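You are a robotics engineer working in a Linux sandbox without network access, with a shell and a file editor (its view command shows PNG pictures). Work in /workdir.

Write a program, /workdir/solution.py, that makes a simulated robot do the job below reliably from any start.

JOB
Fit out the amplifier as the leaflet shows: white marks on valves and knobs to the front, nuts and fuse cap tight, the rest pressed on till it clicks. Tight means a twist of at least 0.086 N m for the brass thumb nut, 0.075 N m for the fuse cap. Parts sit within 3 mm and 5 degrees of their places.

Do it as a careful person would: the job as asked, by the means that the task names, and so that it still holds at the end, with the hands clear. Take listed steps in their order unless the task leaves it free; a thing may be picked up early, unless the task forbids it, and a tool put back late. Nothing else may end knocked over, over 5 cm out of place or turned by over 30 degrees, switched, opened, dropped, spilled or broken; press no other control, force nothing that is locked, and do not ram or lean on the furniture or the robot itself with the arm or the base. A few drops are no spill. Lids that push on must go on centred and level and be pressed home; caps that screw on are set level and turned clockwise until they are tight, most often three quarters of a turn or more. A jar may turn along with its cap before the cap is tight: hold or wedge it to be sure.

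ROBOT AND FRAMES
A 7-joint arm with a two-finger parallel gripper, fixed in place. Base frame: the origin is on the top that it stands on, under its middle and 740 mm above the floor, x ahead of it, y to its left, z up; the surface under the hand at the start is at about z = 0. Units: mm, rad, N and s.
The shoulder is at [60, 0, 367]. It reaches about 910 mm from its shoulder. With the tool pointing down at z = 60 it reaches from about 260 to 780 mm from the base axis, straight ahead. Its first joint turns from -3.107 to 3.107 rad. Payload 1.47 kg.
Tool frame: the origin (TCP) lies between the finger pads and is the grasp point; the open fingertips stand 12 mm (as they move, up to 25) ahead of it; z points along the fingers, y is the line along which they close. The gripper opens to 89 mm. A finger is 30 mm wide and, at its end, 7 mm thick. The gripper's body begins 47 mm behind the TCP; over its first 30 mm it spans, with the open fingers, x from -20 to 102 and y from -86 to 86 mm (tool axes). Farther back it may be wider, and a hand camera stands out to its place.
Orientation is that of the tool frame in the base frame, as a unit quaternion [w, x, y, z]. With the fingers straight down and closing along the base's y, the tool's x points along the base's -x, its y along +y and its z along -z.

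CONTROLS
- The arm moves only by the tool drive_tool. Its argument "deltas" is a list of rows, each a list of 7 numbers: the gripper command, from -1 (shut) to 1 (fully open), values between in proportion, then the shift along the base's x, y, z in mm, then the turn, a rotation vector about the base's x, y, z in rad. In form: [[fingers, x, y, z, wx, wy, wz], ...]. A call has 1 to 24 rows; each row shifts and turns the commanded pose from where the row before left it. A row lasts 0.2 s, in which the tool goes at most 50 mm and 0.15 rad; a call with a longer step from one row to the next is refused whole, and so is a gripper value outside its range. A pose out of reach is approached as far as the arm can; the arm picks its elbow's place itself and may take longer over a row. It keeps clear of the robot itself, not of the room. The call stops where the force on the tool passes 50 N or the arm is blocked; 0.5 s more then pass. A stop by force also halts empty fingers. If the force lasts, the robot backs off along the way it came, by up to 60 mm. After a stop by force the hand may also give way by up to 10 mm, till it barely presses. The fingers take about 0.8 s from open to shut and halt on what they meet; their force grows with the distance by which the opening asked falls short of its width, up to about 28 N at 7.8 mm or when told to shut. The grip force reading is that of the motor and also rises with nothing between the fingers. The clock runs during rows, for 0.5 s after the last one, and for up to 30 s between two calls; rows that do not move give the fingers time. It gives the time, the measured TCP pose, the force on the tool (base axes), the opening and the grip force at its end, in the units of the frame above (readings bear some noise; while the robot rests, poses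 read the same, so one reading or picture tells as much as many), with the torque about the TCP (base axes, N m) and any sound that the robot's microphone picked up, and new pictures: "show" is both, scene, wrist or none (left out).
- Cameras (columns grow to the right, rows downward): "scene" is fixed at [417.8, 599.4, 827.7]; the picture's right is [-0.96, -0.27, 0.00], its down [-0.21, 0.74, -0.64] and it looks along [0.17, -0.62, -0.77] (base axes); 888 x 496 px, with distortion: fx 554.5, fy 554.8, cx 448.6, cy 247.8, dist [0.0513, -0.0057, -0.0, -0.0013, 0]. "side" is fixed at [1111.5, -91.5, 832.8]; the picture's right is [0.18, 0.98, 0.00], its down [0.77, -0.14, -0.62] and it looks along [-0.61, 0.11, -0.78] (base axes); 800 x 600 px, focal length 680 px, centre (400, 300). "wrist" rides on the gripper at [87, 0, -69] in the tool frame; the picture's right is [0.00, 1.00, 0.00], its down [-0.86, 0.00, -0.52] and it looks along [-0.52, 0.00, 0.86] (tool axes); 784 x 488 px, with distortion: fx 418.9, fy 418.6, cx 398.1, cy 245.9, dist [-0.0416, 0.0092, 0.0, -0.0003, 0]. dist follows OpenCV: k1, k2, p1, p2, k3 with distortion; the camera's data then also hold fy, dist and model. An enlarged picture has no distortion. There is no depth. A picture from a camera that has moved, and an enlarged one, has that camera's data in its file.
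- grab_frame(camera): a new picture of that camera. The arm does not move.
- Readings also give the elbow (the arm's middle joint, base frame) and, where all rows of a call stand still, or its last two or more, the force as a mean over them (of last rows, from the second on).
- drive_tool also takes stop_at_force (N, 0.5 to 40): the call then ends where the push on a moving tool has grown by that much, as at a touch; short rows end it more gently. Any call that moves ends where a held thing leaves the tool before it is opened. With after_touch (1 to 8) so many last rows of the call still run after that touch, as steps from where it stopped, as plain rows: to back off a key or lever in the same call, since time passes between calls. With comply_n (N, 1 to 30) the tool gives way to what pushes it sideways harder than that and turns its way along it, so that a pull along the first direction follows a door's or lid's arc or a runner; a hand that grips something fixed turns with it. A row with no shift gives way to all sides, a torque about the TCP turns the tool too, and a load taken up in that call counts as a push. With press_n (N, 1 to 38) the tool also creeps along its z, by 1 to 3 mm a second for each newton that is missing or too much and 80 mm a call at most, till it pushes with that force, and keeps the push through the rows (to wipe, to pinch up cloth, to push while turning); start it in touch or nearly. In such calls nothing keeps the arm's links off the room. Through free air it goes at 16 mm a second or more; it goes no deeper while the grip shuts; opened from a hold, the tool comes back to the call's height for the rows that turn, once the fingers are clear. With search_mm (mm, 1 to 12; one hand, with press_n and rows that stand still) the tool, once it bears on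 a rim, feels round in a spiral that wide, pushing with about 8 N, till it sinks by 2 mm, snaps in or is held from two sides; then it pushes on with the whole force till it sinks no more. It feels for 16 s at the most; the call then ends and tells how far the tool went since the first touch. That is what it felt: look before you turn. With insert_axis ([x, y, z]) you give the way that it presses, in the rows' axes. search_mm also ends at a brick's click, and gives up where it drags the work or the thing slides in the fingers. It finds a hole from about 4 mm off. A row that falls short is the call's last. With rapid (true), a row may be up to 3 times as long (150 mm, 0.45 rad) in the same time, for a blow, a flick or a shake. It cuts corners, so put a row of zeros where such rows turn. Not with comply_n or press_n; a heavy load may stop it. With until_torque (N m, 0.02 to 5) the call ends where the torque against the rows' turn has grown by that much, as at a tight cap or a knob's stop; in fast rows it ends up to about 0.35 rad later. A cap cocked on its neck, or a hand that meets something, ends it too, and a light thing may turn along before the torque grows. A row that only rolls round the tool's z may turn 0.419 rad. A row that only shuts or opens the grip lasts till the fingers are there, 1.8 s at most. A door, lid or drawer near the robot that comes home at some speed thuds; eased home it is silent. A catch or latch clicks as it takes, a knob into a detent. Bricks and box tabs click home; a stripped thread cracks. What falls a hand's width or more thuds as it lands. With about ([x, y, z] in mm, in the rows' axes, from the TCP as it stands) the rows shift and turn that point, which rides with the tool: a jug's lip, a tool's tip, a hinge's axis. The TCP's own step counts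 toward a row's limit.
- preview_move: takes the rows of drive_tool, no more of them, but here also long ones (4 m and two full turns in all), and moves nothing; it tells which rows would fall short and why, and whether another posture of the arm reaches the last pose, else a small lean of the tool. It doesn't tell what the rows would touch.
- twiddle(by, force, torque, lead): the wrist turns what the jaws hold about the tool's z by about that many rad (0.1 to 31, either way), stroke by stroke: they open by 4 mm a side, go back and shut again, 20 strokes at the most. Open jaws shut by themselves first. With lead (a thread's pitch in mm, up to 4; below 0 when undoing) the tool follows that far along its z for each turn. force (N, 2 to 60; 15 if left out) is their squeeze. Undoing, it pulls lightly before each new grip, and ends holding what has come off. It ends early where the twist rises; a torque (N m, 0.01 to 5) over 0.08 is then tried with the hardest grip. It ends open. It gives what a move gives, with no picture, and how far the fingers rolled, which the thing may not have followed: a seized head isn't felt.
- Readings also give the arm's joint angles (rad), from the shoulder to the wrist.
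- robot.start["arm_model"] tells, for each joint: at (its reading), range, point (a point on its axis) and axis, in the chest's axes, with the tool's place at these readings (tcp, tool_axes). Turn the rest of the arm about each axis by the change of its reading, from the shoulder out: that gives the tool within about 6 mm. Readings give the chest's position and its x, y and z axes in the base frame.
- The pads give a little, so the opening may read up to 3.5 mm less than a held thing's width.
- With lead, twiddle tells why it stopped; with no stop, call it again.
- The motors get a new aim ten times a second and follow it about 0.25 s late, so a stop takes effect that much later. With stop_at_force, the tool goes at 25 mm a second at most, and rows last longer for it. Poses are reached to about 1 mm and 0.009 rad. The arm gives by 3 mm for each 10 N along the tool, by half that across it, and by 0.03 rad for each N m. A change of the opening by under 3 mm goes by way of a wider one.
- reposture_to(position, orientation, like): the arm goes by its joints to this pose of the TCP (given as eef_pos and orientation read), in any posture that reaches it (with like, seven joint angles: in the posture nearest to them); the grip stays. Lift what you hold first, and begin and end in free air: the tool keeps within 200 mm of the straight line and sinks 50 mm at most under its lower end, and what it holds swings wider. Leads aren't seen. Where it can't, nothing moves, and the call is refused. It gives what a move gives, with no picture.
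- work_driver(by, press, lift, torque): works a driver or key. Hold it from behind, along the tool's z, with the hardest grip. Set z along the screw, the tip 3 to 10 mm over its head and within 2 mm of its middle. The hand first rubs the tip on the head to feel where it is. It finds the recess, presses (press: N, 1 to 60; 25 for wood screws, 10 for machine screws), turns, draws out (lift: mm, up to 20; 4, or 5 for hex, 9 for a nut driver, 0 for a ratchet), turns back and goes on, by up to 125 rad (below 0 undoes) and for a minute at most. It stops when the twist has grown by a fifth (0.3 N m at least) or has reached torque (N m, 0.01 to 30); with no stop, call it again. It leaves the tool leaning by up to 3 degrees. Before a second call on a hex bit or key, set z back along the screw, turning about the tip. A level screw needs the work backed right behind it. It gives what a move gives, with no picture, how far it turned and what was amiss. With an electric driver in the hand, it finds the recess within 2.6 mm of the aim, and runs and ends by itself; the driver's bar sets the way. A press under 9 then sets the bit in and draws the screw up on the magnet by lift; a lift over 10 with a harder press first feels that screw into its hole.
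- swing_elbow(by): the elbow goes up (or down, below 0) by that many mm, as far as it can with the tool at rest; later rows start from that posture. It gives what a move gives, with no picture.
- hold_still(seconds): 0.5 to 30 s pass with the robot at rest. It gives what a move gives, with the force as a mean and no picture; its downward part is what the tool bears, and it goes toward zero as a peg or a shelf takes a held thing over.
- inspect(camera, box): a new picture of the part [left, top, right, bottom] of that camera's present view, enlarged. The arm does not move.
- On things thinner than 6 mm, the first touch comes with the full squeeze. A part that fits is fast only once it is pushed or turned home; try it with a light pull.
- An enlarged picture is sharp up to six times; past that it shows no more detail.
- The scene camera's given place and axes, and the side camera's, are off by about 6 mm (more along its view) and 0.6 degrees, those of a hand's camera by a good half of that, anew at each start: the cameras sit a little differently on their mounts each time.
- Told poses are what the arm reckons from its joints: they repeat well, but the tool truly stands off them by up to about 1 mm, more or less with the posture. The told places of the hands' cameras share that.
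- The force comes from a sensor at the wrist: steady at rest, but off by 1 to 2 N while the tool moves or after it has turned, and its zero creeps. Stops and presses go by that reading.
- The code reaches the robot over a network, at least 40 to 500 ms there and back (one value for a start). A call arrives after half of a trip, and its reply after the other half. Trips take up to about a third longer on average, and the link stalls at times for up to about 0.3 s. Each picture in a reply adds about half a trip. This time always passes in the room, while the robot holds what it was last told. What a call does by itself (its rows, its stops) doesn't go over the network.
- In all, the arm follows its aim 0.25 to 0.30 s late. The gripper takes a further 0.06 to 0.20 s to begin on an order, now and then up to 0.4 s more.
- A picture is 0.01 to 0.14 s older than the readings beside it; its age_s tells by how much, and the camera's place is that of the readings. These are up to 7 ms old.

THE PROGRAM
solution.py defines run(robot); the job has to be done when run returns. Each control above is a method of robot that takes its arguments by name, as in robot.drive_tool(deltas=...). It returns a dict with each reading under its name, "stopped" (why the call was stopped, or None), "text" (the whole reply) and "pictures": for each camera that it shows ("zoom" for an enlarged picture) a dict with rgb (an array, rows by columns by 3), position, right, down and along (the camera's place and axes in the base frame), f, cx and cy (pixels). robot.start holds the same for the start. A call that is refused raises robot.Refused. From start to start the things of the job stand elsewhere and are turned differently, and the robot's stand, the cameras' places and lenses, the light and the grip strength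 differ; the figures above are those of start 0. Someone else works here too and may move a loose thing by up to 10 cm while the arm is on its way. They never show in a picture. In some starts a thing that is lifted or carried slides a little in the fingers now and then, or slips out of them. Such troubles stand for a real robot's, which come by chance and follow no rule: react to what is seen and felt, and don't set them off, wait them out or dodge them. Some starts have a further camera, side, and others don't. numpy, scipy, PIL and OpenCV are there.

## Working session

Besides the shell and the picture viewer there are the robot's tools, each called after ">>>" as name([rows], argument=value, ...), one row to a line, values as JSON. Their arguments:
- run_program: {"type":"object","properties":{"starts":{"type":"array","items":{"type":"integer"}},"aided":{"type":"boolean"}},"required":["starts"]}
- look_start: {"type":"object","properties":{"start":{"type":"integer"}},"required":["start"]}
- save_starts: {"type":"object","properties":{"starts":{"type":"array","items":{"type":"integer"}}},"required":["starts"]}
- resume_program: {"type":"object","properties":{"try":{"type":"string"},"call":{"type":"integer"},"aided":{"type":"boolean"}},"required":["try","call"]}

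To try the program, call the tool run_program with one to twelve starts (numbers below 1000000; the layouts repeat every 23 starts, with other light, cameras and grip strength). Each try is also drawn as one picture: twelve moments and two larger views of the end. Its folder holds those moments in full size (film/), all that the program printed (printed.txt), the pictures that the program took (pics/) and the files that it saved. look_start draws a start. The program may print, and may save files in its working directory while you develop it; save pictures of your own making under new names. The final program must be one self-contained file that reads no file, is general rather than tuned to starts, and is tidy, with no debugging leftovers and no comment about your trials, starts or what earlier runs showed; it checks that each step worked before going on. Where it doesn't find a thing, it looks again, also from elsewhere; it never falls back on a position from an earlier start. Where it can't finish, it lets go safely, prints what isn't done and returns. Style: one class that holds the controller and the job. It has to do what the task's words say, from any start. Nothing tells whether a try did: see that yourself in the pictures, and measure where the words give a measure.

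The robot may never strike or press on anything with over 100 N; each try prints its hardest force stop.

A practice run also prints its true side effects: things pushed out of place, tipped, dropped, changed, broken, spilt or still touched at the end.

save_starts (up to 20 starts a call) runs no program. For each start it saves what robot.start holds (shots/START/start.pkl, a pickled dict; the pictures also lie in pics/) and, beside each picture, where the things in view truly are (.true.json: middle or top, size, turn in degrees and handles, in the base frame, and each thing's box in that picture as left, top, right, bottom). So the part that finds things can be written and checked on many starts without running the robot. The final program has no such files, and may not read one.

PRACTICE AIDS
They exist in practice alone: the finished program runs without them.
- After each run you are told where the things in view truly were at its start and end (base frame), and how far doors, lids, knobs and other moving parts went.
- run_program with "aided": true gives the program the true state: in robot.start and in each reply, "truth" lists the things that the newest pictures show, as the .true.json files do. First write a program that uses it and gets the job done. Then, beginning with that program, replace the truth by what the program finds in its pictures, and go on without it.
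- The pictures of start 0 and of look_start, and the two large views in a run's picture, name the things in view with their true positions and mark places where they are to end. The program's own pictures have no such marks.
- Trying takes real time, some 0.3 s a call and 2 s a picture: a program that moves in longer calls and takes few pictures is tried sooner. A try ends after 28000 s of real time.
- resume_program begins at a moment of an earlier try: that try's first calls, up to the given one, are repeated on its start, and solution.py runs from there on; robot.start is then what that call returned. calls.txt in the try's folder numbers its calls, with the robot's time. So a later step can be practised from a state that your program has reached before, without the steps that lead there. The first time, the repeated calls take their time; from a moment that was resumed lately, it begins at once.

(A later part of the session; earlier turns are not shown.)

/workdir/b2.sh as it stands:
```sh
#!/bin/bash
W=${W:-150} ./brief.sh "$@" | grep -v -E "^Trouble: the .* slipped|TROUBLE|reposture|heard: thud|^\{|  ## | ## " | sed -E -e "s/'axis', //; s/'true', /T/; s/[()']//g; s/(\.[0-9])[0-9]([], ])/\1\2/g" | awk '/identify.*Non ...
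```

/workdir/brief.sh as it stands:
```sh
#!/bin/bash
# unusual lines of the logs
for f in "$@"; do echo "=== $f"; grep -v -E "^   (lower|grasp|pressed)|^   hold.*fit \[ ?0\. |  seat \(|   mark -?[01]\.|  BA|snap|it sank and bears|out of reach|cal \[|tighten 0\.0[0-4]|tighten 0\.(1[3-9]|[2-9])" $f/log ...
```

```bash
cd /workdir; W=150 ./b2.sh runs/031_start* | grep -v "survey 16\|tighten 0.0\|tighten 0.1" | awk '/ == /{h=$0; next} /^===/{h=""} {if(h){print h; h=""} print}' | cut -c1-150 | head -130
```

```text
=== runs/031_start100
[866 t1019] == small knob [ 70. -54. 3.]
real 1725 wall 37 fitted 16
=== runs/031_start101
real 1976 wall 38 fitted 16
=== runs/031_start112
[436 t657] == capacitor [90. 62. 0.]
 # 448 t 679.8 stopped in row 17: the held thing left the tool; the commanded pose is now the measured one
 seat match 0.3 1
 seat match 0.3 2
  (1 misses)
 seat match 0.3 0
 seat match 0.3 2
  (1 misses)
 seat match 0.3 1
 seat match 0.3 2
  (1 misses)
[584 t902] survey 11 min 0.6 missing [capacitor] 
Trouble: no capacitor was found.
 seat match 0.3 1
 seat match 0.3 2
  (1 misses)
 seat match 0.3 1
 seat match 0.3 2
  (1 misses)
 seat match 0.3 1
 seat match 0.3 2
  (1 misses)
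[714 t1124] survey 11 min 0.6 missing [capacitor] 
Trouble: no capacitor was found.
 seat match 0.3 0
 seat match 0.3 2
  (1 misses)
 seat match 0.3 1
 seat match 0.3 3
  (1 misses)
 seat match 0.3 1
 seat match 0.3 3
  (1 misses)
[844 t1345] survey 11 min 0.6 missing [capacitor] 
Trouble: no capacitor was found.
 seat match 0.3 0
 seat match 0.3 -1
  (1 misses)
 seat match 0.3 1
 seat match 0.3 2
  (1 misses)
 seat match 0.3 0
 seat match 0.3 2
  (1 misses)
[974 t1570] survey 11 min 0.6 missing [capacitor] 
Trouble: no capacitor was found.
 seat match 0.3 1
 seat match 0.3 2
  (1 misses)
 seat match 0.3 0
 seat match 0.3 2
  (1 misses)
 seat match 0.3 1
 seat match 0.3 2
  (1 misses)
[1105 t1791] survey 11 min 0.6 missing [capacitor] 
Trouble: no capacitor was found.
 seat match 0.3 0
 seat match 0.3 2
  (1 misses)
 seat match 0.3 1
 seat match 0.3 2
  (1 misses)
 seat match 0.3 1
 seat match 0.3 2
  (1 misses)
[1234 t2004] survey 11 min 0.6 missing [capacitor] 
Trouble: no capacitor was found.
Stopped: the capacitor could not be fitted.
Not done: capacitor, small valve, small valve, large valve, large valve, valve guard, valve guard, fuse, fuse cap, lamp lens, large knob, small knob
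real 2572 wall 74 fitted 4
=== runs/031_start113
[438 t592] == valve guard [-90. -0. 0.]
 hold [-8.2 -0.0 72.7] tilt [-150.0 -5.5 0.1] op 44.0 fit [ 1. 0.3 0.7 0.9 -0.2 -4.1] true-est [-0.5 0.1 0.7] yaw 0.8
[737 t917] == small knob [ 70. -54. 3.]
real 1530 wall 32 fitted 16
=== runs/031_start114
[828 t1123] == small knob [ 70. -54. 3.]
real 1776 wall 36 fitted 16
=== runs/031_start115
[801 t1084] == small knob [ 70. -54. 3.]
 # 824 t 1113.8 the tool went since the first touch: [-0.2, -0.2, -0.7]
real 1772 wall 65 fitted 16
=== runs/031_start116
[253 t407] == capacitor [-90. 62. 0.]
 hold [ 4.4 -0.0 42.8] tilt [-80.0 7.0 -0.0] op 29.2 fit [ 1. 0.5 0.8 0.0 -0.1 1.9] true-est [-0.3 0.1 -1.4] yaw -0.8
[727 t1020] == small knob [ 70. -54. 3.]
real 1594 wall 32 fitted 16
=== runs/031_start117
[76 t131] == brass thumb nut [-22. 62. 47.]
 # 102 t 174.2 the tool went since the first touch: [-0.3, -0.1, -0.4]
 # 252 t 406.1 the tool went since the first touch: [-1.8, 0.8, -3.8]
[493 t771] == large valve [-90. -0. 0.]
 hold [-0.9 1.4 73.2] tilt [-139.9 -0.8 -0.4] op 32.0 fit [ 1. 0.6 0.6 -0.6 1.4 0.5] true-est [ 0.9 0.3 -4.0] yaw 0.8
[871 t1288] == small knob [ 70. -54. 3.]
real 2077 wall 32 fitted 16
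=== runs/031_start118
real 1563 wall 66 fitted 16
=== runs/031_start119
[704 t1058] == lamp lens [-52. -54. 0.]
Trouble: the lamp lens does not go home.
 hold [ 0.2 0.8 26.2] tilt [54.8 -0.3 -0.1] op 17.3 fit [ 1. 0.4 0.6 0.0 -0.7 -1.6 ] true-est [-0.3 -0.7 -1.1] yaw -2.9
 # 764 t 1155.2 the tool went since the first touch: [-1.8, -0.2, -4.1]
 # 767 t 1160.4 heard: pop
 # 774 t 1172.9 heard: pop
 # 776 t 1176.7 heard: pop
 # 785 t 1194.1 stopped in row 8: the force on the tool passed its limit at 52 N the readings are from after the stop; the commanded pose is now the
Trouble: the lamp lens does not go home.
[849 t1286] == small knob [ 70. -54. 3.]
real 2001 wall 46 fitted 16
=== runs/031_start120
[380 t529] == small valve [-31. 0. 0.]
 hold [-0.8 -0.2 61.5] tilt [-72.9 -1.0 -0.3] op 27.2 fit [ 1. 0.6 0.6 -1.3 -0.2 -1.1 ] true-est [-0.1 0.9 -0.1] yaw -0.3
[830 t1063] == small knob [ 70. -54. 3.]
real 1707 wall 38 fitted 16
=== runs/031_start121
[749 t956] == small knob [ 70. -54. 3.]
real 1567 wall 30 fitted 16
```

```bash
cd /workdir && ls && wc -l main.py && cat pl.py && cat solution.py && cat b2.sh
```

```text
__pycache__
b2.sh
brief.sh
data.py
dev.py
exp.py
lib.py
main.py
mont.py
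o0.txt
o1.txt
p1.py
p2.py
p3.py
pics
pl.py
pt.py
rig.py
runs
shots
solution.py
src
start0
t1.py
t10.py
t11.py
t12.py
t13.py
t14.py
t15.py
t16.py
t17.py
t2.py
t20.py
t21.py
t22.py
t23.py
t24.py
t25.py
t26.py
t27.py
t28.py
t29.py
t3.py
t30.py
t31.py
t32.py
t33.py
t34.py
t35.py
t36.py
t37.py
t38.py
t39.py
t4.py
t40.py
t41.py
t42.py
t43.py
t44.py
t45.py
t46.py
t47.py
t48.py
t49.py
t5.py
t50.py
t51.py
t6.py
t7.py
t8.py
t9.py
tw.py
view
vis.py
wall.py
1749 main.py
import re
class Patch:
    def __init__(p,fn='/workdir/main.py'): p.fn=fn; p.s=open(fn).read()
    def rep(p,a,b,n=1):
        assert p.s.count(a)==n,(a,p.s.count(a)); p.s=p.s.replace(a,b)
    def find(p,name):
        m=re.search(r'\n(    @staticmethod\n)?    def %s\(.*?(?=\n    (?:def |@|# )|\n\ndef |\Z)'%name,p.s,re.S); assert m,name; return m
    def method(p,name,new):
        m=p.find(name); p.s=p.s[:m.start()]+('\n'+new.strip('\n')+'\n' if new else '')+p.s[m.end():]
    def after(p,name,new):
        m=p.find(name); p.s=p.s[:m.end()]+'\n'+new.strip('\n')+'\n'+p.s[m.end():]
    def func(p,name,new):
        m=re.search(r'\n(@[^\n]*\n)?def %s\(.*?(?=\n\n\n)'%name,p.s,re.S); assert m,name
        p.s=p.s[:m.start()]+('\n'+new.strip('\n') if new else '')+p.s[m.end()+(0 if new else 2):]
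    def save(p): open(p.fn,'w').write(p.s)
import sys; sys.path.insert(0,'/workdir')
from rig import *
import traceback
def run(robot):
    out=sys.stdout; sys.stdout=open('log.txt','w',buffering=1)
    t0=time.time(); f=Rig(robot)
    try: f.run()
    except Exception: print(traceback.format_exc()[-900:])
    print('real %.0f wall %.0f fitted %d'%(time.time()-t0,f.robot.wall,len(f.fitted))); sys.stdout=out; print(open('log.txt').read().splitlines()[-1])
#!/bin/bash
W=${W:-150} ./brief.sh "$@" | grep -v -E "^Trouble: the .* slipped|TROUBLE|reposture|heard: thud|^\{|  ## | ## " | sed -E -e "s/'axis', //; s/'true', /T/; s/[()']//g; s/(\.[0-9])[0-9]([], ])/\1\2/g" | awk '/identify.*None/{n++; next} {if(n){print "  ("n" misses)"; n=0} print}' | awk '/ == /{k=$4 $5 $6; if(k==prev)next; prev=k} {print}'
```

```bash
cd /workdir && sed -n 1,420p main.py
```

```text
"""Fits out the valve amplifier in the order of its leaflet.

Lengths are in mm, angles in rad, forces in N. The chassis frame has its origin on the top
plate in the middle of the socket row, x to the right as seen from the front, y to the back.
A part's frame has its origin under its axis, on the surface that it stands on, z up.
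"""
import re
from contextlib import contextmanager, suppress
from functools import lru_cache
from itertools import islice, product
from types import SimpleNamespace as Record

import cv2
import numpy as np
from scipy.optimize import least_squares
from scipy.spatial.transform import Rotation as Rot

UP = np.array([0.0, 0.0, 1.0])
SHOULDER = np.array([60.0, 0.0, 367.0])
UPPER_ARM, FOREARM = 297.0, 352.0
ELBOW_UP = [0.0, -0.1, 0.0, 2.0, 0.0, 1.2, 0.0]
WRIST_RANGE = 2.75
FULL_OPENING = 88.8
PLUMB_LEAN = 0.543
LEANS = np.radians([0, 7, -7, 14, -14, 20, 28, 36, 45])
WIDE_LEANS = np.radians(np.arange(-37.5, 76, 7.5))
TILTS = np.radians([0, 25, 48, 68, 81, 91, 102, 120, 150, 180])
STILL = np.zeros(6)
FLIP = Rot.from_rotvec([np.pi, 0, 0])

MAT_COLOUR = np.array([90, 155, 122], "f4")
MAT_THICKNESS = 12.0
PLATE_HEIGHT = 50.0
SOCKET_TOP = 15.0
SOCKET_X = (-90.0, -31.0, 31.0, 90.0)
LEAFLET_FOOT = 180.0
TILE = 40
PLAIN_MARK = 0.2
MARK_PLAY = np.radians(2.5)
LIKELY = 0.5
STUD_HOLES = [(x, 0, 47, 2.9) for x in (-22, 22)]
PIN_HOLES = [(8.73 * np.cos(a), 8.73 * np.sin(a)) for a in np.radians(np.arange(22.5, 360, 45))]


# Obstacles on and round the chassis: x, y, half length, half width, corner radius, top.
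FIXTURES = ([(0, 0, 2000, 2000, 0, -PLATE_HEIGHT - MAT_THICKNESS), (0, -7, 388, 138, 0, -PLATE_HEIGHT),
             (0, 8, 123, 86, 5, 0), (0, 62, 26, 18, 5, 44), (-96, -54, 0, 0, 8, 18), (-52, -54, 0, 0, 5, 7)]
            + [(x, 0, 0, 0, 15, SOCKET_TOP) for x in SOCKET_X]
            + [(x, 62, 0, 0, 19, 10) for x in (-90, 90)]
            + [(x, 62, 0, 0, 3, 56) for x in (-22, 22)]
            + [(x, -54, 0, 0, 3, 14) for x in (0, 70)]
            + [(-22, 370 + 20 * i, 220, 197, 5, 40 * i - 20) for i in range(7)])


def shape_of(rims=(), under=(), walls=(), holes=(), lines=(), **more):
    """The edges of a thing.

    rims (z, radius, side that shows) are seen from above and under from below. Walls are
    (z, z, radius), holes (x, y, z, radius) and lines (start, end, normals of their faces).
    """
    return Record(rims=rims, under=under, walls=walls, holes=holes, lines=lines, **more)


def kind_of(name, seats, radius, height, width, span, tips, entry, rest=0.0, half=(0, 0), cup=None,
            mark=None, thread=None, catch=True, **more):
    """A kind of part.

    It has its width over the heights in span, and is taken with the fingertips at the height
    tips. Its foot meets the seat at the height entry over the plate and ends at rest. tints
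    are rims of a known colour; fallen holds the edges that matter only once it has fallen.
    """
    return shape_of(name=name, seats=seats, radius=radius, height=height, width=width, span=span,
                    tips=tips, lift=height + 14 - tips, entry=entry, rest=rest, half=half, cup=cup,
                    mark=mark, thread=thread, catch=catch, **more)


def valve(colour, dome, glass):
    rims = [(15.6, 15.9, "near"), (33.9, 15.95, "near"), (44, 11.85, "near"), (dome - 14, 11.85, "near")]
    return dict(rims=rims + [(34.9, 14, "near"), (dome, 12.3, "all")], walls=[(17, 31, 15.9)],
                mark=((0, -16, 19), (0, -16, 31)),
                tints=[(colour, 34, 15, "near"), ("grey", dome, 6, "all")],
                cup=shape_of([(0, 17.9, "near")], radius=18, height=15, half=(0, 0)),
                fallen=shape_of(under=rims, walls=glass + [(4, 14, 9.3), (46, dome - 16, 6.5)]))


def knurled(radius, top, bore):
    ends = [(top - 1, radius + 0.85, "near"), (0.4, radius + 0.85, "near")]
    return dict(rims=[(top - 0.6, radius + 0.65, "far"), (top, radius, "near"), *ends],
                walls=[(1, top - 1, radius + 0.87)], tints=[("black", top, radius - 2, "all")],
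                fallen=shape_of(under=[*ends, (0.4, radius + 0.85, "far"), (0, bore, "all")]))


def box_edges(length, width, height):
    """The twelve edges of a box with rounded corners, those of its top first."""
    half, edges = np.array([length, width, height]) / 2, []
    for along, sides in product(range(3), product((1, -1), repeat=2)):
        faces = np.delete(np.eye(3), along, axis=0) * np.c_[list(sides)]
        centre, reach = half * (faces.sum(axis=0) + UP), (half - 5) * np.eye(3)[along]
        edges.append((centre - reach, centre + reach, faces))
    return sorted(edges, key=lambda edge: -edge[2][:, 2].sum())


SOCKET = shape_of(holes=[(x, y, 0, 1.5) for x, y in PIN_HOLES] + [(0, 0, 0, 4.2)])
COVER = kind_of("transformer cover", [(0, 62)], 4, 47, 70, (2, 45), 14, 44, half=(31, 23), catch=False,
                holes=STUD_HOLES, tints=[("black", 47, 14, "all")], lines=box_edges(70, 54, 47)[:4],
                fallen=shape_of(holes=3 * STUD_HOLES, lines=box_edges(70, 54, 47)[4:]))
NUT = kind_of("brass thumb nut", [(-22, 62), (22, 62)], 9, 14, 17.5, (5, 14), 4, 56, rest=47,
              rims=[(14, 8.38, "all"), (14, 2.72, "all"), (4.4, 8.87, "near")],
              walls=[(5, 13, 8.95)], tints=[("brass", 14, 5.5, "all")],
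              thread=Record(pitch=0.8, tight=0.086, aim=0.135),
              fallen=shape_of(under=[(13.5, 8.8, "near"), (4.4, 8.87, "near"), (0, 5.5, "all"),
                                     (0, 2.72, "all")], walls=[(0.5, 4, 5.5)]))
CAPACITOR = kind_of("capacitor", [(-90, 62), (90, 62)], 15, 48, 30, (2, 47), 16, 10,
                    rims=[(48, 10.7, "all"), (47, 14.9, "far"), (1.4, 15, "near")],
                    walls=[(3, 45, 14.9)], tints=[("blue", 47.5, 12.8, "all")],
                    fallen=shape_of([(4.5, 15, "near")], under=[(47, 14.9, "near"), (4.5, 15, "near"),
                                                                (0.5, 14.7, "all")]))
SMALL_VALVE = kind_of("small valve", [(-31, 0), (31, 0)], 16, 82, 28.5, (36, 68), 38, 14,
                      **valve("maroon", 76.3, [(38, 72, 14.2)]))
LARGE_VALVE = kind_of("large valve", [(-90, 0), (90, 0)], 17, 104, 32.5, (36, 88), 47, 14,
                      **valve("black", 97.3, [(52, 72, 16.5), (88, 96, 12.9)]))
GUARD = kind_of("valve guard", [(-90, 0), (90, 0)], 22.5, 76, 45, (62, 76), 54, 10,
                rims=[(76, 22.4, "all"), (76, 19.83, "all"), (9.35, 22.4, "near"),
                      (62, 22.4, "near"), (62, 19.83, "far")],
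                walls=[(62, 75, 22.4)], tints=[("grey", 76, 21.1, "all")],
                fallen=shape_of([(0, 22.4, "near")], walls=[(1, 9, 22.4), (12, 60, 21), (12, 60, 9)],
                                under=[(z, 22.4, "near") for z in (9.35, 62, 76)] + [(0, 22.4, "all")]))
FUSE = kind_of("fuse", [(-96, -54)], 3, 32, 6, (0, 32), 22, 18, catch=False,
               rims=[(32, 2.5, "all"), (25.5, 3.05, "near")], walls=[(13, 25, 2.9)],
               tints=[("grey", 12, 6.7, "near")],
               cup=shape_of([(12, 8.95, "all"), (12, 4.4, "near"), (0, 8.9, "near")],
                            walls=[(1, 11, 8.9)], radius=10, height=12, half=(0, 0)),
               fallen=shape_of([(z, 3, "near") for z in (0, 6.5)], walls=[(1, 13, 3), (25, 31, 3)],
                               under=[(z, 3, "near") for z in (0, 6.5, 25.5, 32)]))
FUSE_CAP = kind_of("fuse cap", [(-96, -54)], 11, 24, 22, (1, 23), 7, 18, rest=12, **knurled(10, 24, 8),
                   thread=Record(pitch=1.5, tight=0.075, aim=0.16))
LENS = kind_of("lamp lens", [(-52, -54)], 8.5, 15, 17, (0, 11.5), 3.5, 7, walls=[(1, 11, 8.44)],
               rims=[(15, 4.97, "all"), (11.5, 8.46, "all"), (0, 8.44, "near")],
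               tints=[("red", 14, 5.5, "all")],
               fallen=shape_of(under=[(11.5, 8.46, "near"), (0, 8.44, "all"), (0, 5.3, "all")]))
LARGE_KNOB = kind_of("large knob", [(0, -54)], 18, 20, 36, (1, 19), 4, 14, rest=3,
                     **knurled(17, 20, 3.3), mark=((0, -5, 20), (0, -16, 20)))
SMALL_KNOB = kind_of("small knob", [(70, -54)], 11, 18, 22, (1, 17), 4, 14, rest=3,
                     **knurled(10, 18, 3.3), mark=((0, -4, 18), (0, -9, 18)))
LEAFLET = (COVER, NUT, CAPACITOR, SMALL_VALVE, LARGE_VALVE, GUARD, FUSE, FUSE_CAP, LENS,
           LARGE_KNOB, SMALL_KNOB)


def wrap(angle):
    return (angle + np.pi) % (2 * np.pi) - np.pi


def unit(vectors):
    return vectors / np.linalg.norm(vectors, axis=-1, keepdims=True)


def level(angles):
    """Level unit vectors at these compass angles."""
    return np.stack([np.cos(angles), np.sin(angles), np.zeros_like(angles)], axis=-1)


def spin(angle):
    return Rot.from_rotvec(angle * UP)


def downward(yaw, lean=0.0):
    """Fingers down with the camera's side towards yaw, then leant towards that side."""
    return spin(yaw) * FLIP * Rot.from_rotvec([0, lean, 0])


def heading(turn):
    """The yaw of a tool orientation made by downward()."""
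    closing = turn.apply([0, 1, 0])
    return np.arctan2(closing[0], -closing[1])


def bearing(point):
    return np.arctan2(point[1] - SHOULDER[1], point[0] - SHOULDER[0])


def wrist_angle(point, turn):
    return wrap(heading(turn) - bearing(point))


def wrist_place(point, turn):
    """Where the arm's wrist lies from the shoulder at this pose of the tool."""
    axis = turn.apply(UP)
    arm = point - 247 * axis - SHOULDER
    return arm - 76 * unit(arm - (arm @ axis) * axis)


def spare_reach(point, turn):
    return UPPER_ARM + FOREARM - np.linalg.norm(wrist_place(point, turn))


def elbow_room(point, turn):
    """How much farther the raised elbow may swing back at this pose; a wall may be close."""
    wrist = wrist_place(point, turn)
    length = np.linalg.norm(wrist)
    fold = (UPPER_ARM ** 2 + length ** 2 - FOREARM ** 2) / (2 * UPPER_ARM * length)
    return 90 + UPPER_ARM * np.cos(np.arcsin(wrist[2] / length) + np.arccos(np.clip(fold, -1, 1)))


def reachable(point, turn):
    wrist = wrist_place(point, turn)
    return (elbow_room(point, turn) > 0 and spare_reach(point, turn) > 5
            and abs(wrist_angle(point, turn)) < WRIST_RANGE and np.linalg.norm(point[:2]) > 240
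            and abs(bearing(SHOULDER + wrist)) < 1.1 and np.linalg.norm(wrist) > 180)


def within_reach(point, turn):
    """The point, shifted away from the robot or towards it as far as the arm needs."""
    outward = level(bearing(point))
    while elbow_room(point, turn) < 0 and np.linalg.norm(point[:2]) < 600:
        point = point + 4 * outward
    while spare_reach(point, turn) < 5 and np.linalg.norm(point[:2]) > 600:
        point = point - 4 * outward
    return point


def fingertip(opening):
    """How far the fingertips stand ahead of the TCP."""
    return np.sqrt(55 ** 2 - (opening / 2 - 9) ** 2) - 30


@lru_cache(maxsize=None)
def hand_points(opening):
    """Points on the hand and its camera, in the tool frame."""
    tip, side = fingertip(opening), opening / 2
    boxes = [((-26, 26), (0, 52), (-43, -43)), ((-32, 32), (0, 52), (-85, -85)),
             ((-38, 38), (0, 52), (-125, -125)), ((-45, 45), (0, 52), (-170, -170)),
             ((-55, 55), (0, 55), (-230, -230)), ((-55, 55), (0, 55), (-310, -310)),
             ((-58, -33), (0, 15), (-88, -77)), ((72, 110), (0, 16), (-90, -58)),
             ((30, 72), (0, 12), (-80, -80)),
             ((-16, 16), (side, side + 7), (tip - 40, tip)),
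             ((-9, 9), (side + 14, side + 14), (tip - 40, tip - 9)),
             ((-15, 15), (side + 19, side + 19), (tip - 50, tip - 38)),
             ((-8, 8), (side + 19, side + 36), (tip - 60, tip - 50)),
             ((-8, 8), (side + 36, side + 53), (tip - 75, tip - 60))]
    half = np.array([point for box in boxes for point in product(
        *(np.linspace(low, high, int(np.ceil((high - low) / 11)) + 1) for low, high in box))])
    return np.vstack([half, half * [1, -1, 1]])


def project(view, points):
    local = (points - view.position) @ view.axes.T
    return (local[..., :2] / np.maximum(local[..., 2:], 1) * view.f + view.centre).astype("f4")


def on_plane(view, pixels, height):
    """The points at this height that these pixels show."""
    rays = (pixels - view.centre) / view.f @ view.axes[:2] + view.axes[2]
    return view.position + rays * ((height - view.position[2]) / rays[..., 2:])


def sample(image, pixels):
    """The image's values at a table of pixels, NaN outside of it."""
    return cv2.remap(image, np.ascontiguousarray(pixels), None, cv2.INTER_LINEAR,
                     borderValue=(np.nan,) * 4)


def outline(shape, eye, origin, turn):
    """Points on the edges of a shape that show from eye, and the edges' directions."""
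    local = turn.inv().apply(eye - origin)
    facing, distance = np.arctan2(local[1], local[0]), np.hypot(local[0], local[1])
    points, directions = [], []

    def add_arc(centre, radius, first, last):
        count = int(np.clip((last - first) * radius / 1.5, 4, 32))
        angles = facing + first + (np.arange(count) + 0.5) / count * (last - first)
        points.append(centre + radius * level(angles))
        directions.append(level(angles + np.pi / 2))

    def add_line(start, end):
        count = int(np.clip(np.linalg.norm(end - start) / 2, 2, 24))
        points.append(start + np.outer((np.arange(count) + 0.5) / count, end - start))
        directions.append(np.tile(unit(end - start), (count, 1)))

    for height, radius, side in ([rim for rim in shape.rims if rim[0] <= local[2]]
                                 + [rim for rim in shape.under if rim[0] > local[2]]):
        flank = np.arccos(min(1.0, radius / max(distance, 1e-3)))
        first, last = {"all": (-np.pi, np.pi), "near": (-flank, flank),
                       "far": (flank, 2 * np.pi - flank)}[side]
        if last - first < 0.5:
            first, last = -np.pi, np.pi
        add_arc(height * UP, radius, first, last)
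    for x, y, height, radius in shape.holes:
        if height < local[2]:
            add_arc(np.array([x, y, height]), radius, -np.pi, np.pi)
    for low, high, radius in shape.walls:
        if distance > radius + 0.15 * abs(local[2]):
            for sign in (-1, 1):
                foot = radius * level(facing + sign * np.arccos(radius / distance))
                add_line(foot + low * UP, foot + high * UP)
    for start, end, faces in shape.lines:
        if (faces @ (local - start)).max() > 0:
            add_line(start, end)
    return origin + turn.apply(np.vstack(points)), turn.apply(np.vstack(directions))


def edge_offsets(view, points, directions, reach):
    """How far the picture's edges lie from these points, and along which normals."""
    rays = points - view.position
    normals = unit(np.cross(rays, directions))
    pixel = np.linalg.norm(rays[0]) / view.f
    count = int(max(4, 2 * reach / pixel))
    steps = np.arange(-count, count + 1) * pixel / 2
    strip = sample(view.light, project(view, points[:, None] + steps[:, None] * normals[:, None]))
    slope = np.nan_to_num(np.linalg.norm(np.gradient(strip, axis=1), axis=2))
    contrast = slope / np.nan_to_num(strip.mean(axis=2) + 0.003, nan=1) ** 0.7
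    rising = np.diff(slope, axis=1) > 0
    peaks = contrast[:, 1:-1] * (rising[:, :-1] & ~rising[:, 1:])
    best = (np.sqrt(peaks) * (1.5 - np.abs(steps[1:-1]) / steps[-1])).argmax(axis=1)
    rows = np.arange(len(points))
    before, at, after = (slope[rows, best + i] for i in range(3))
    offsets = steps[best + 1] + pixel / 4 * (before - after) / (before - 2 * at + after - 1e-9)
    strength = peaks[rows, best]
    return offsets, normals, strength ** 2 / (strength ** 2 + 0.012 ** 2)


def fit_pose(shape, views, origin, turn, spread, axes=np.eye(3), reaches=(1.6, 1.0, 0.6, 0.4),
             pivot=np.zeros(3)):
    """Moves a shape's outline onto the pictures' edges.

    spread is how far its point pivot may shift along and turn about each of axes. Returns the
    origin, the turn and the share of the outline that lies on edges.
    """
    moved = np.zeros(6)
    stiffness = np.diag(1 / np.maximum(spread, 1e-6) ** 2)
    for reach in reaches:
        slopes, offsets, weights, centre = [], [], [], origin + turn.apply(pivot)
        for view in views:
            points, directions = outline(shape, view.position, origin, turn)
            offset, normals, weight = edge_offsets(view, points, directions, reach)
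            slopes.append(np.c_[normals @ axes.T, np.cross(points - centre, normals) @ axes.T])
            offsets.append(np.where(weight > 0, offset, 0))
            weights.append(weight)
        slopes, offsets, weights = np.vstack(slopes), np.hstack(offsets), np.hstack(weights)
        step = np.zeros(6)
        for _ in range(6):
            misses = offsets - slopes @ step
            weighted = slopes.T * weights / (1 + (3 * misses / reach) ** 2) ** 2 / 0.3 ** 2
            step = np.linalg.solve(weighted @ slopes + stiffness,
                                   weighted @ offsets - stiffness @ moved)
        moved += step
        turn = Rot.from_rotvec(step[3:] @ axes) * turn
        origin = centre + step[:3] @ axes - turn.apply(pivot)
    return origin, turn, np.mean(weights * (np.abs(misses) < reach * 0.6))


def socket_matches(view, centre, yaw, half, pitch, turns=(0.0,)):
    """How well a valve socket matches at each point of a level patch, and those points."""
    def patch(half):
        steps = np.arange(-int(half / pitch), int(half / pitch) + 1) * pitch
        return np.dstack([*np.meshgrid(steps, steps), np.zeros((len(steps),) * 2)])

    points, face = centre + patch(half) @ spin(yaw).as_matrix().T, patch(13)
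    grey = np.nan_to_num(sample(view.smooth, project(view, points))).mean(axis=2)
    matches = []
    for turn in turns:
        gap = np.min([np.linalg.norm(face - spin(turn).apply([x, y, z]), axis=2) - radius
                      for x, y, z, radius in SOCKET.holes], axis=0)
        template = np.clip(gap / pitch + 0.5, 0, 1).astype("f4")
        matches.append(cv2.matchTemplate(grey, template, cv2.TM_CCOEFF_NORMED))
    border = len(face) // 2
    return np.max(matches, axis=0), points[border:-border, border:-border]


def is_green(rgb):
    red, green, blue = np.moveaxis(rgb.astype("f4"), -1, 0)
    return (green > 1.25 * red + 4) & (green > 1.03 * blue) & (blue > 0.85 * red)


def footprint(kind):
    """The radius that a loose part surely takes up."""
    return kind.cup.radius if kind.cup else kind.radius + min(kind.half)


def joined(shape, other):
    return shape_of(**{key: [*getattr(shape, key), *getattr(other, key)] for key in vars(shape_of())})


def standing(kind):
    """The shape of a loose part, with the cup that it stands in."""
    return joined(kind, kind.cup) if kind.cup else kind


def digest(view, point, density=1.5):
    """The picture at so many pixels to the mm round point, as edge directions and colours."""
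    scale = min(1.0, density * np.linalg.norm(point - view.position) / view.f)
    rgb = cv2.resize(view.rgb, None, fx=scale, fy=scale, interpolation=cv2.INTER_AREA).astype("f4")
    mat = is_green(rgb)
    if mat.mean() > 0.05:
        rgb *= MAT_COLOUR / np.median(rgb[mat], axis=0)
    smooth = cv2.GaussianBlur(rgb, (0, 0), 0.8)
    down, across = np.gradient(smooth, axis=(0, 1))
    tensor = np.dstack([down ** 2 - across ** 2, -2 * across * down]).reshape(*mat.shape, 2, 3)
    power = cv2.GaussianBlur((down ** 2 + across ** 2).sum(axis=2), (0, 0), 1.5)
    edges = cv2.GaussianBlur(tensor.sum(axis=3), (0, 0), 1.5) / (power + 40)[..., None]
    red, green, blue = np.moveaxis(smooth, 2, 0) + 8
    grey = smooth.max(axis=2) + 8 < 1.3 * (smooth.min(axis=2) + 12)
    colours = {"grey": grey & (green > 70), "black": grey & (green < 160),
               "red": red > 1.5 * green, "maroon": red > 1.13 * green,
               "blue": (blue > 1.25 * green) & (blue > 1.4 * red),
               "brass": (red > green) & (green > 0.67 * red) & (green > 1.1 * blue) | (red > 215)
               & (green > 215)}
    return Record(position=view.position, axes=view.axes, f=view.f * scale, edges=edges,
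                  centre=(view.centre + 0.5) * scale - 0.5,
                  colours={name: mask.astype("f4") for name, mask in colours.items()})


def edge_match(shape, digested, origin, turn, shifts=np.zeros((1, 3))):
    """How well the picture's edges suit a shape at origin plus each of shifts."""
    points, directions = outline(shape, digested.position, origin, turn)
    dx, dy = unit(project(digested, points + directions) - project(digested, points)).T
    edges = sample(digested.edges, project(digested, points + shifts[:, None]))
    suits = (edges * np.c_[dx * dx - dy * dy, 2 * dx * dy]).sum(axis=2)
    return np.nansum(suits, axis=1) / np.maximum(np.isfinite(suits).sum(axis=1), 0.7 * len(points))
```

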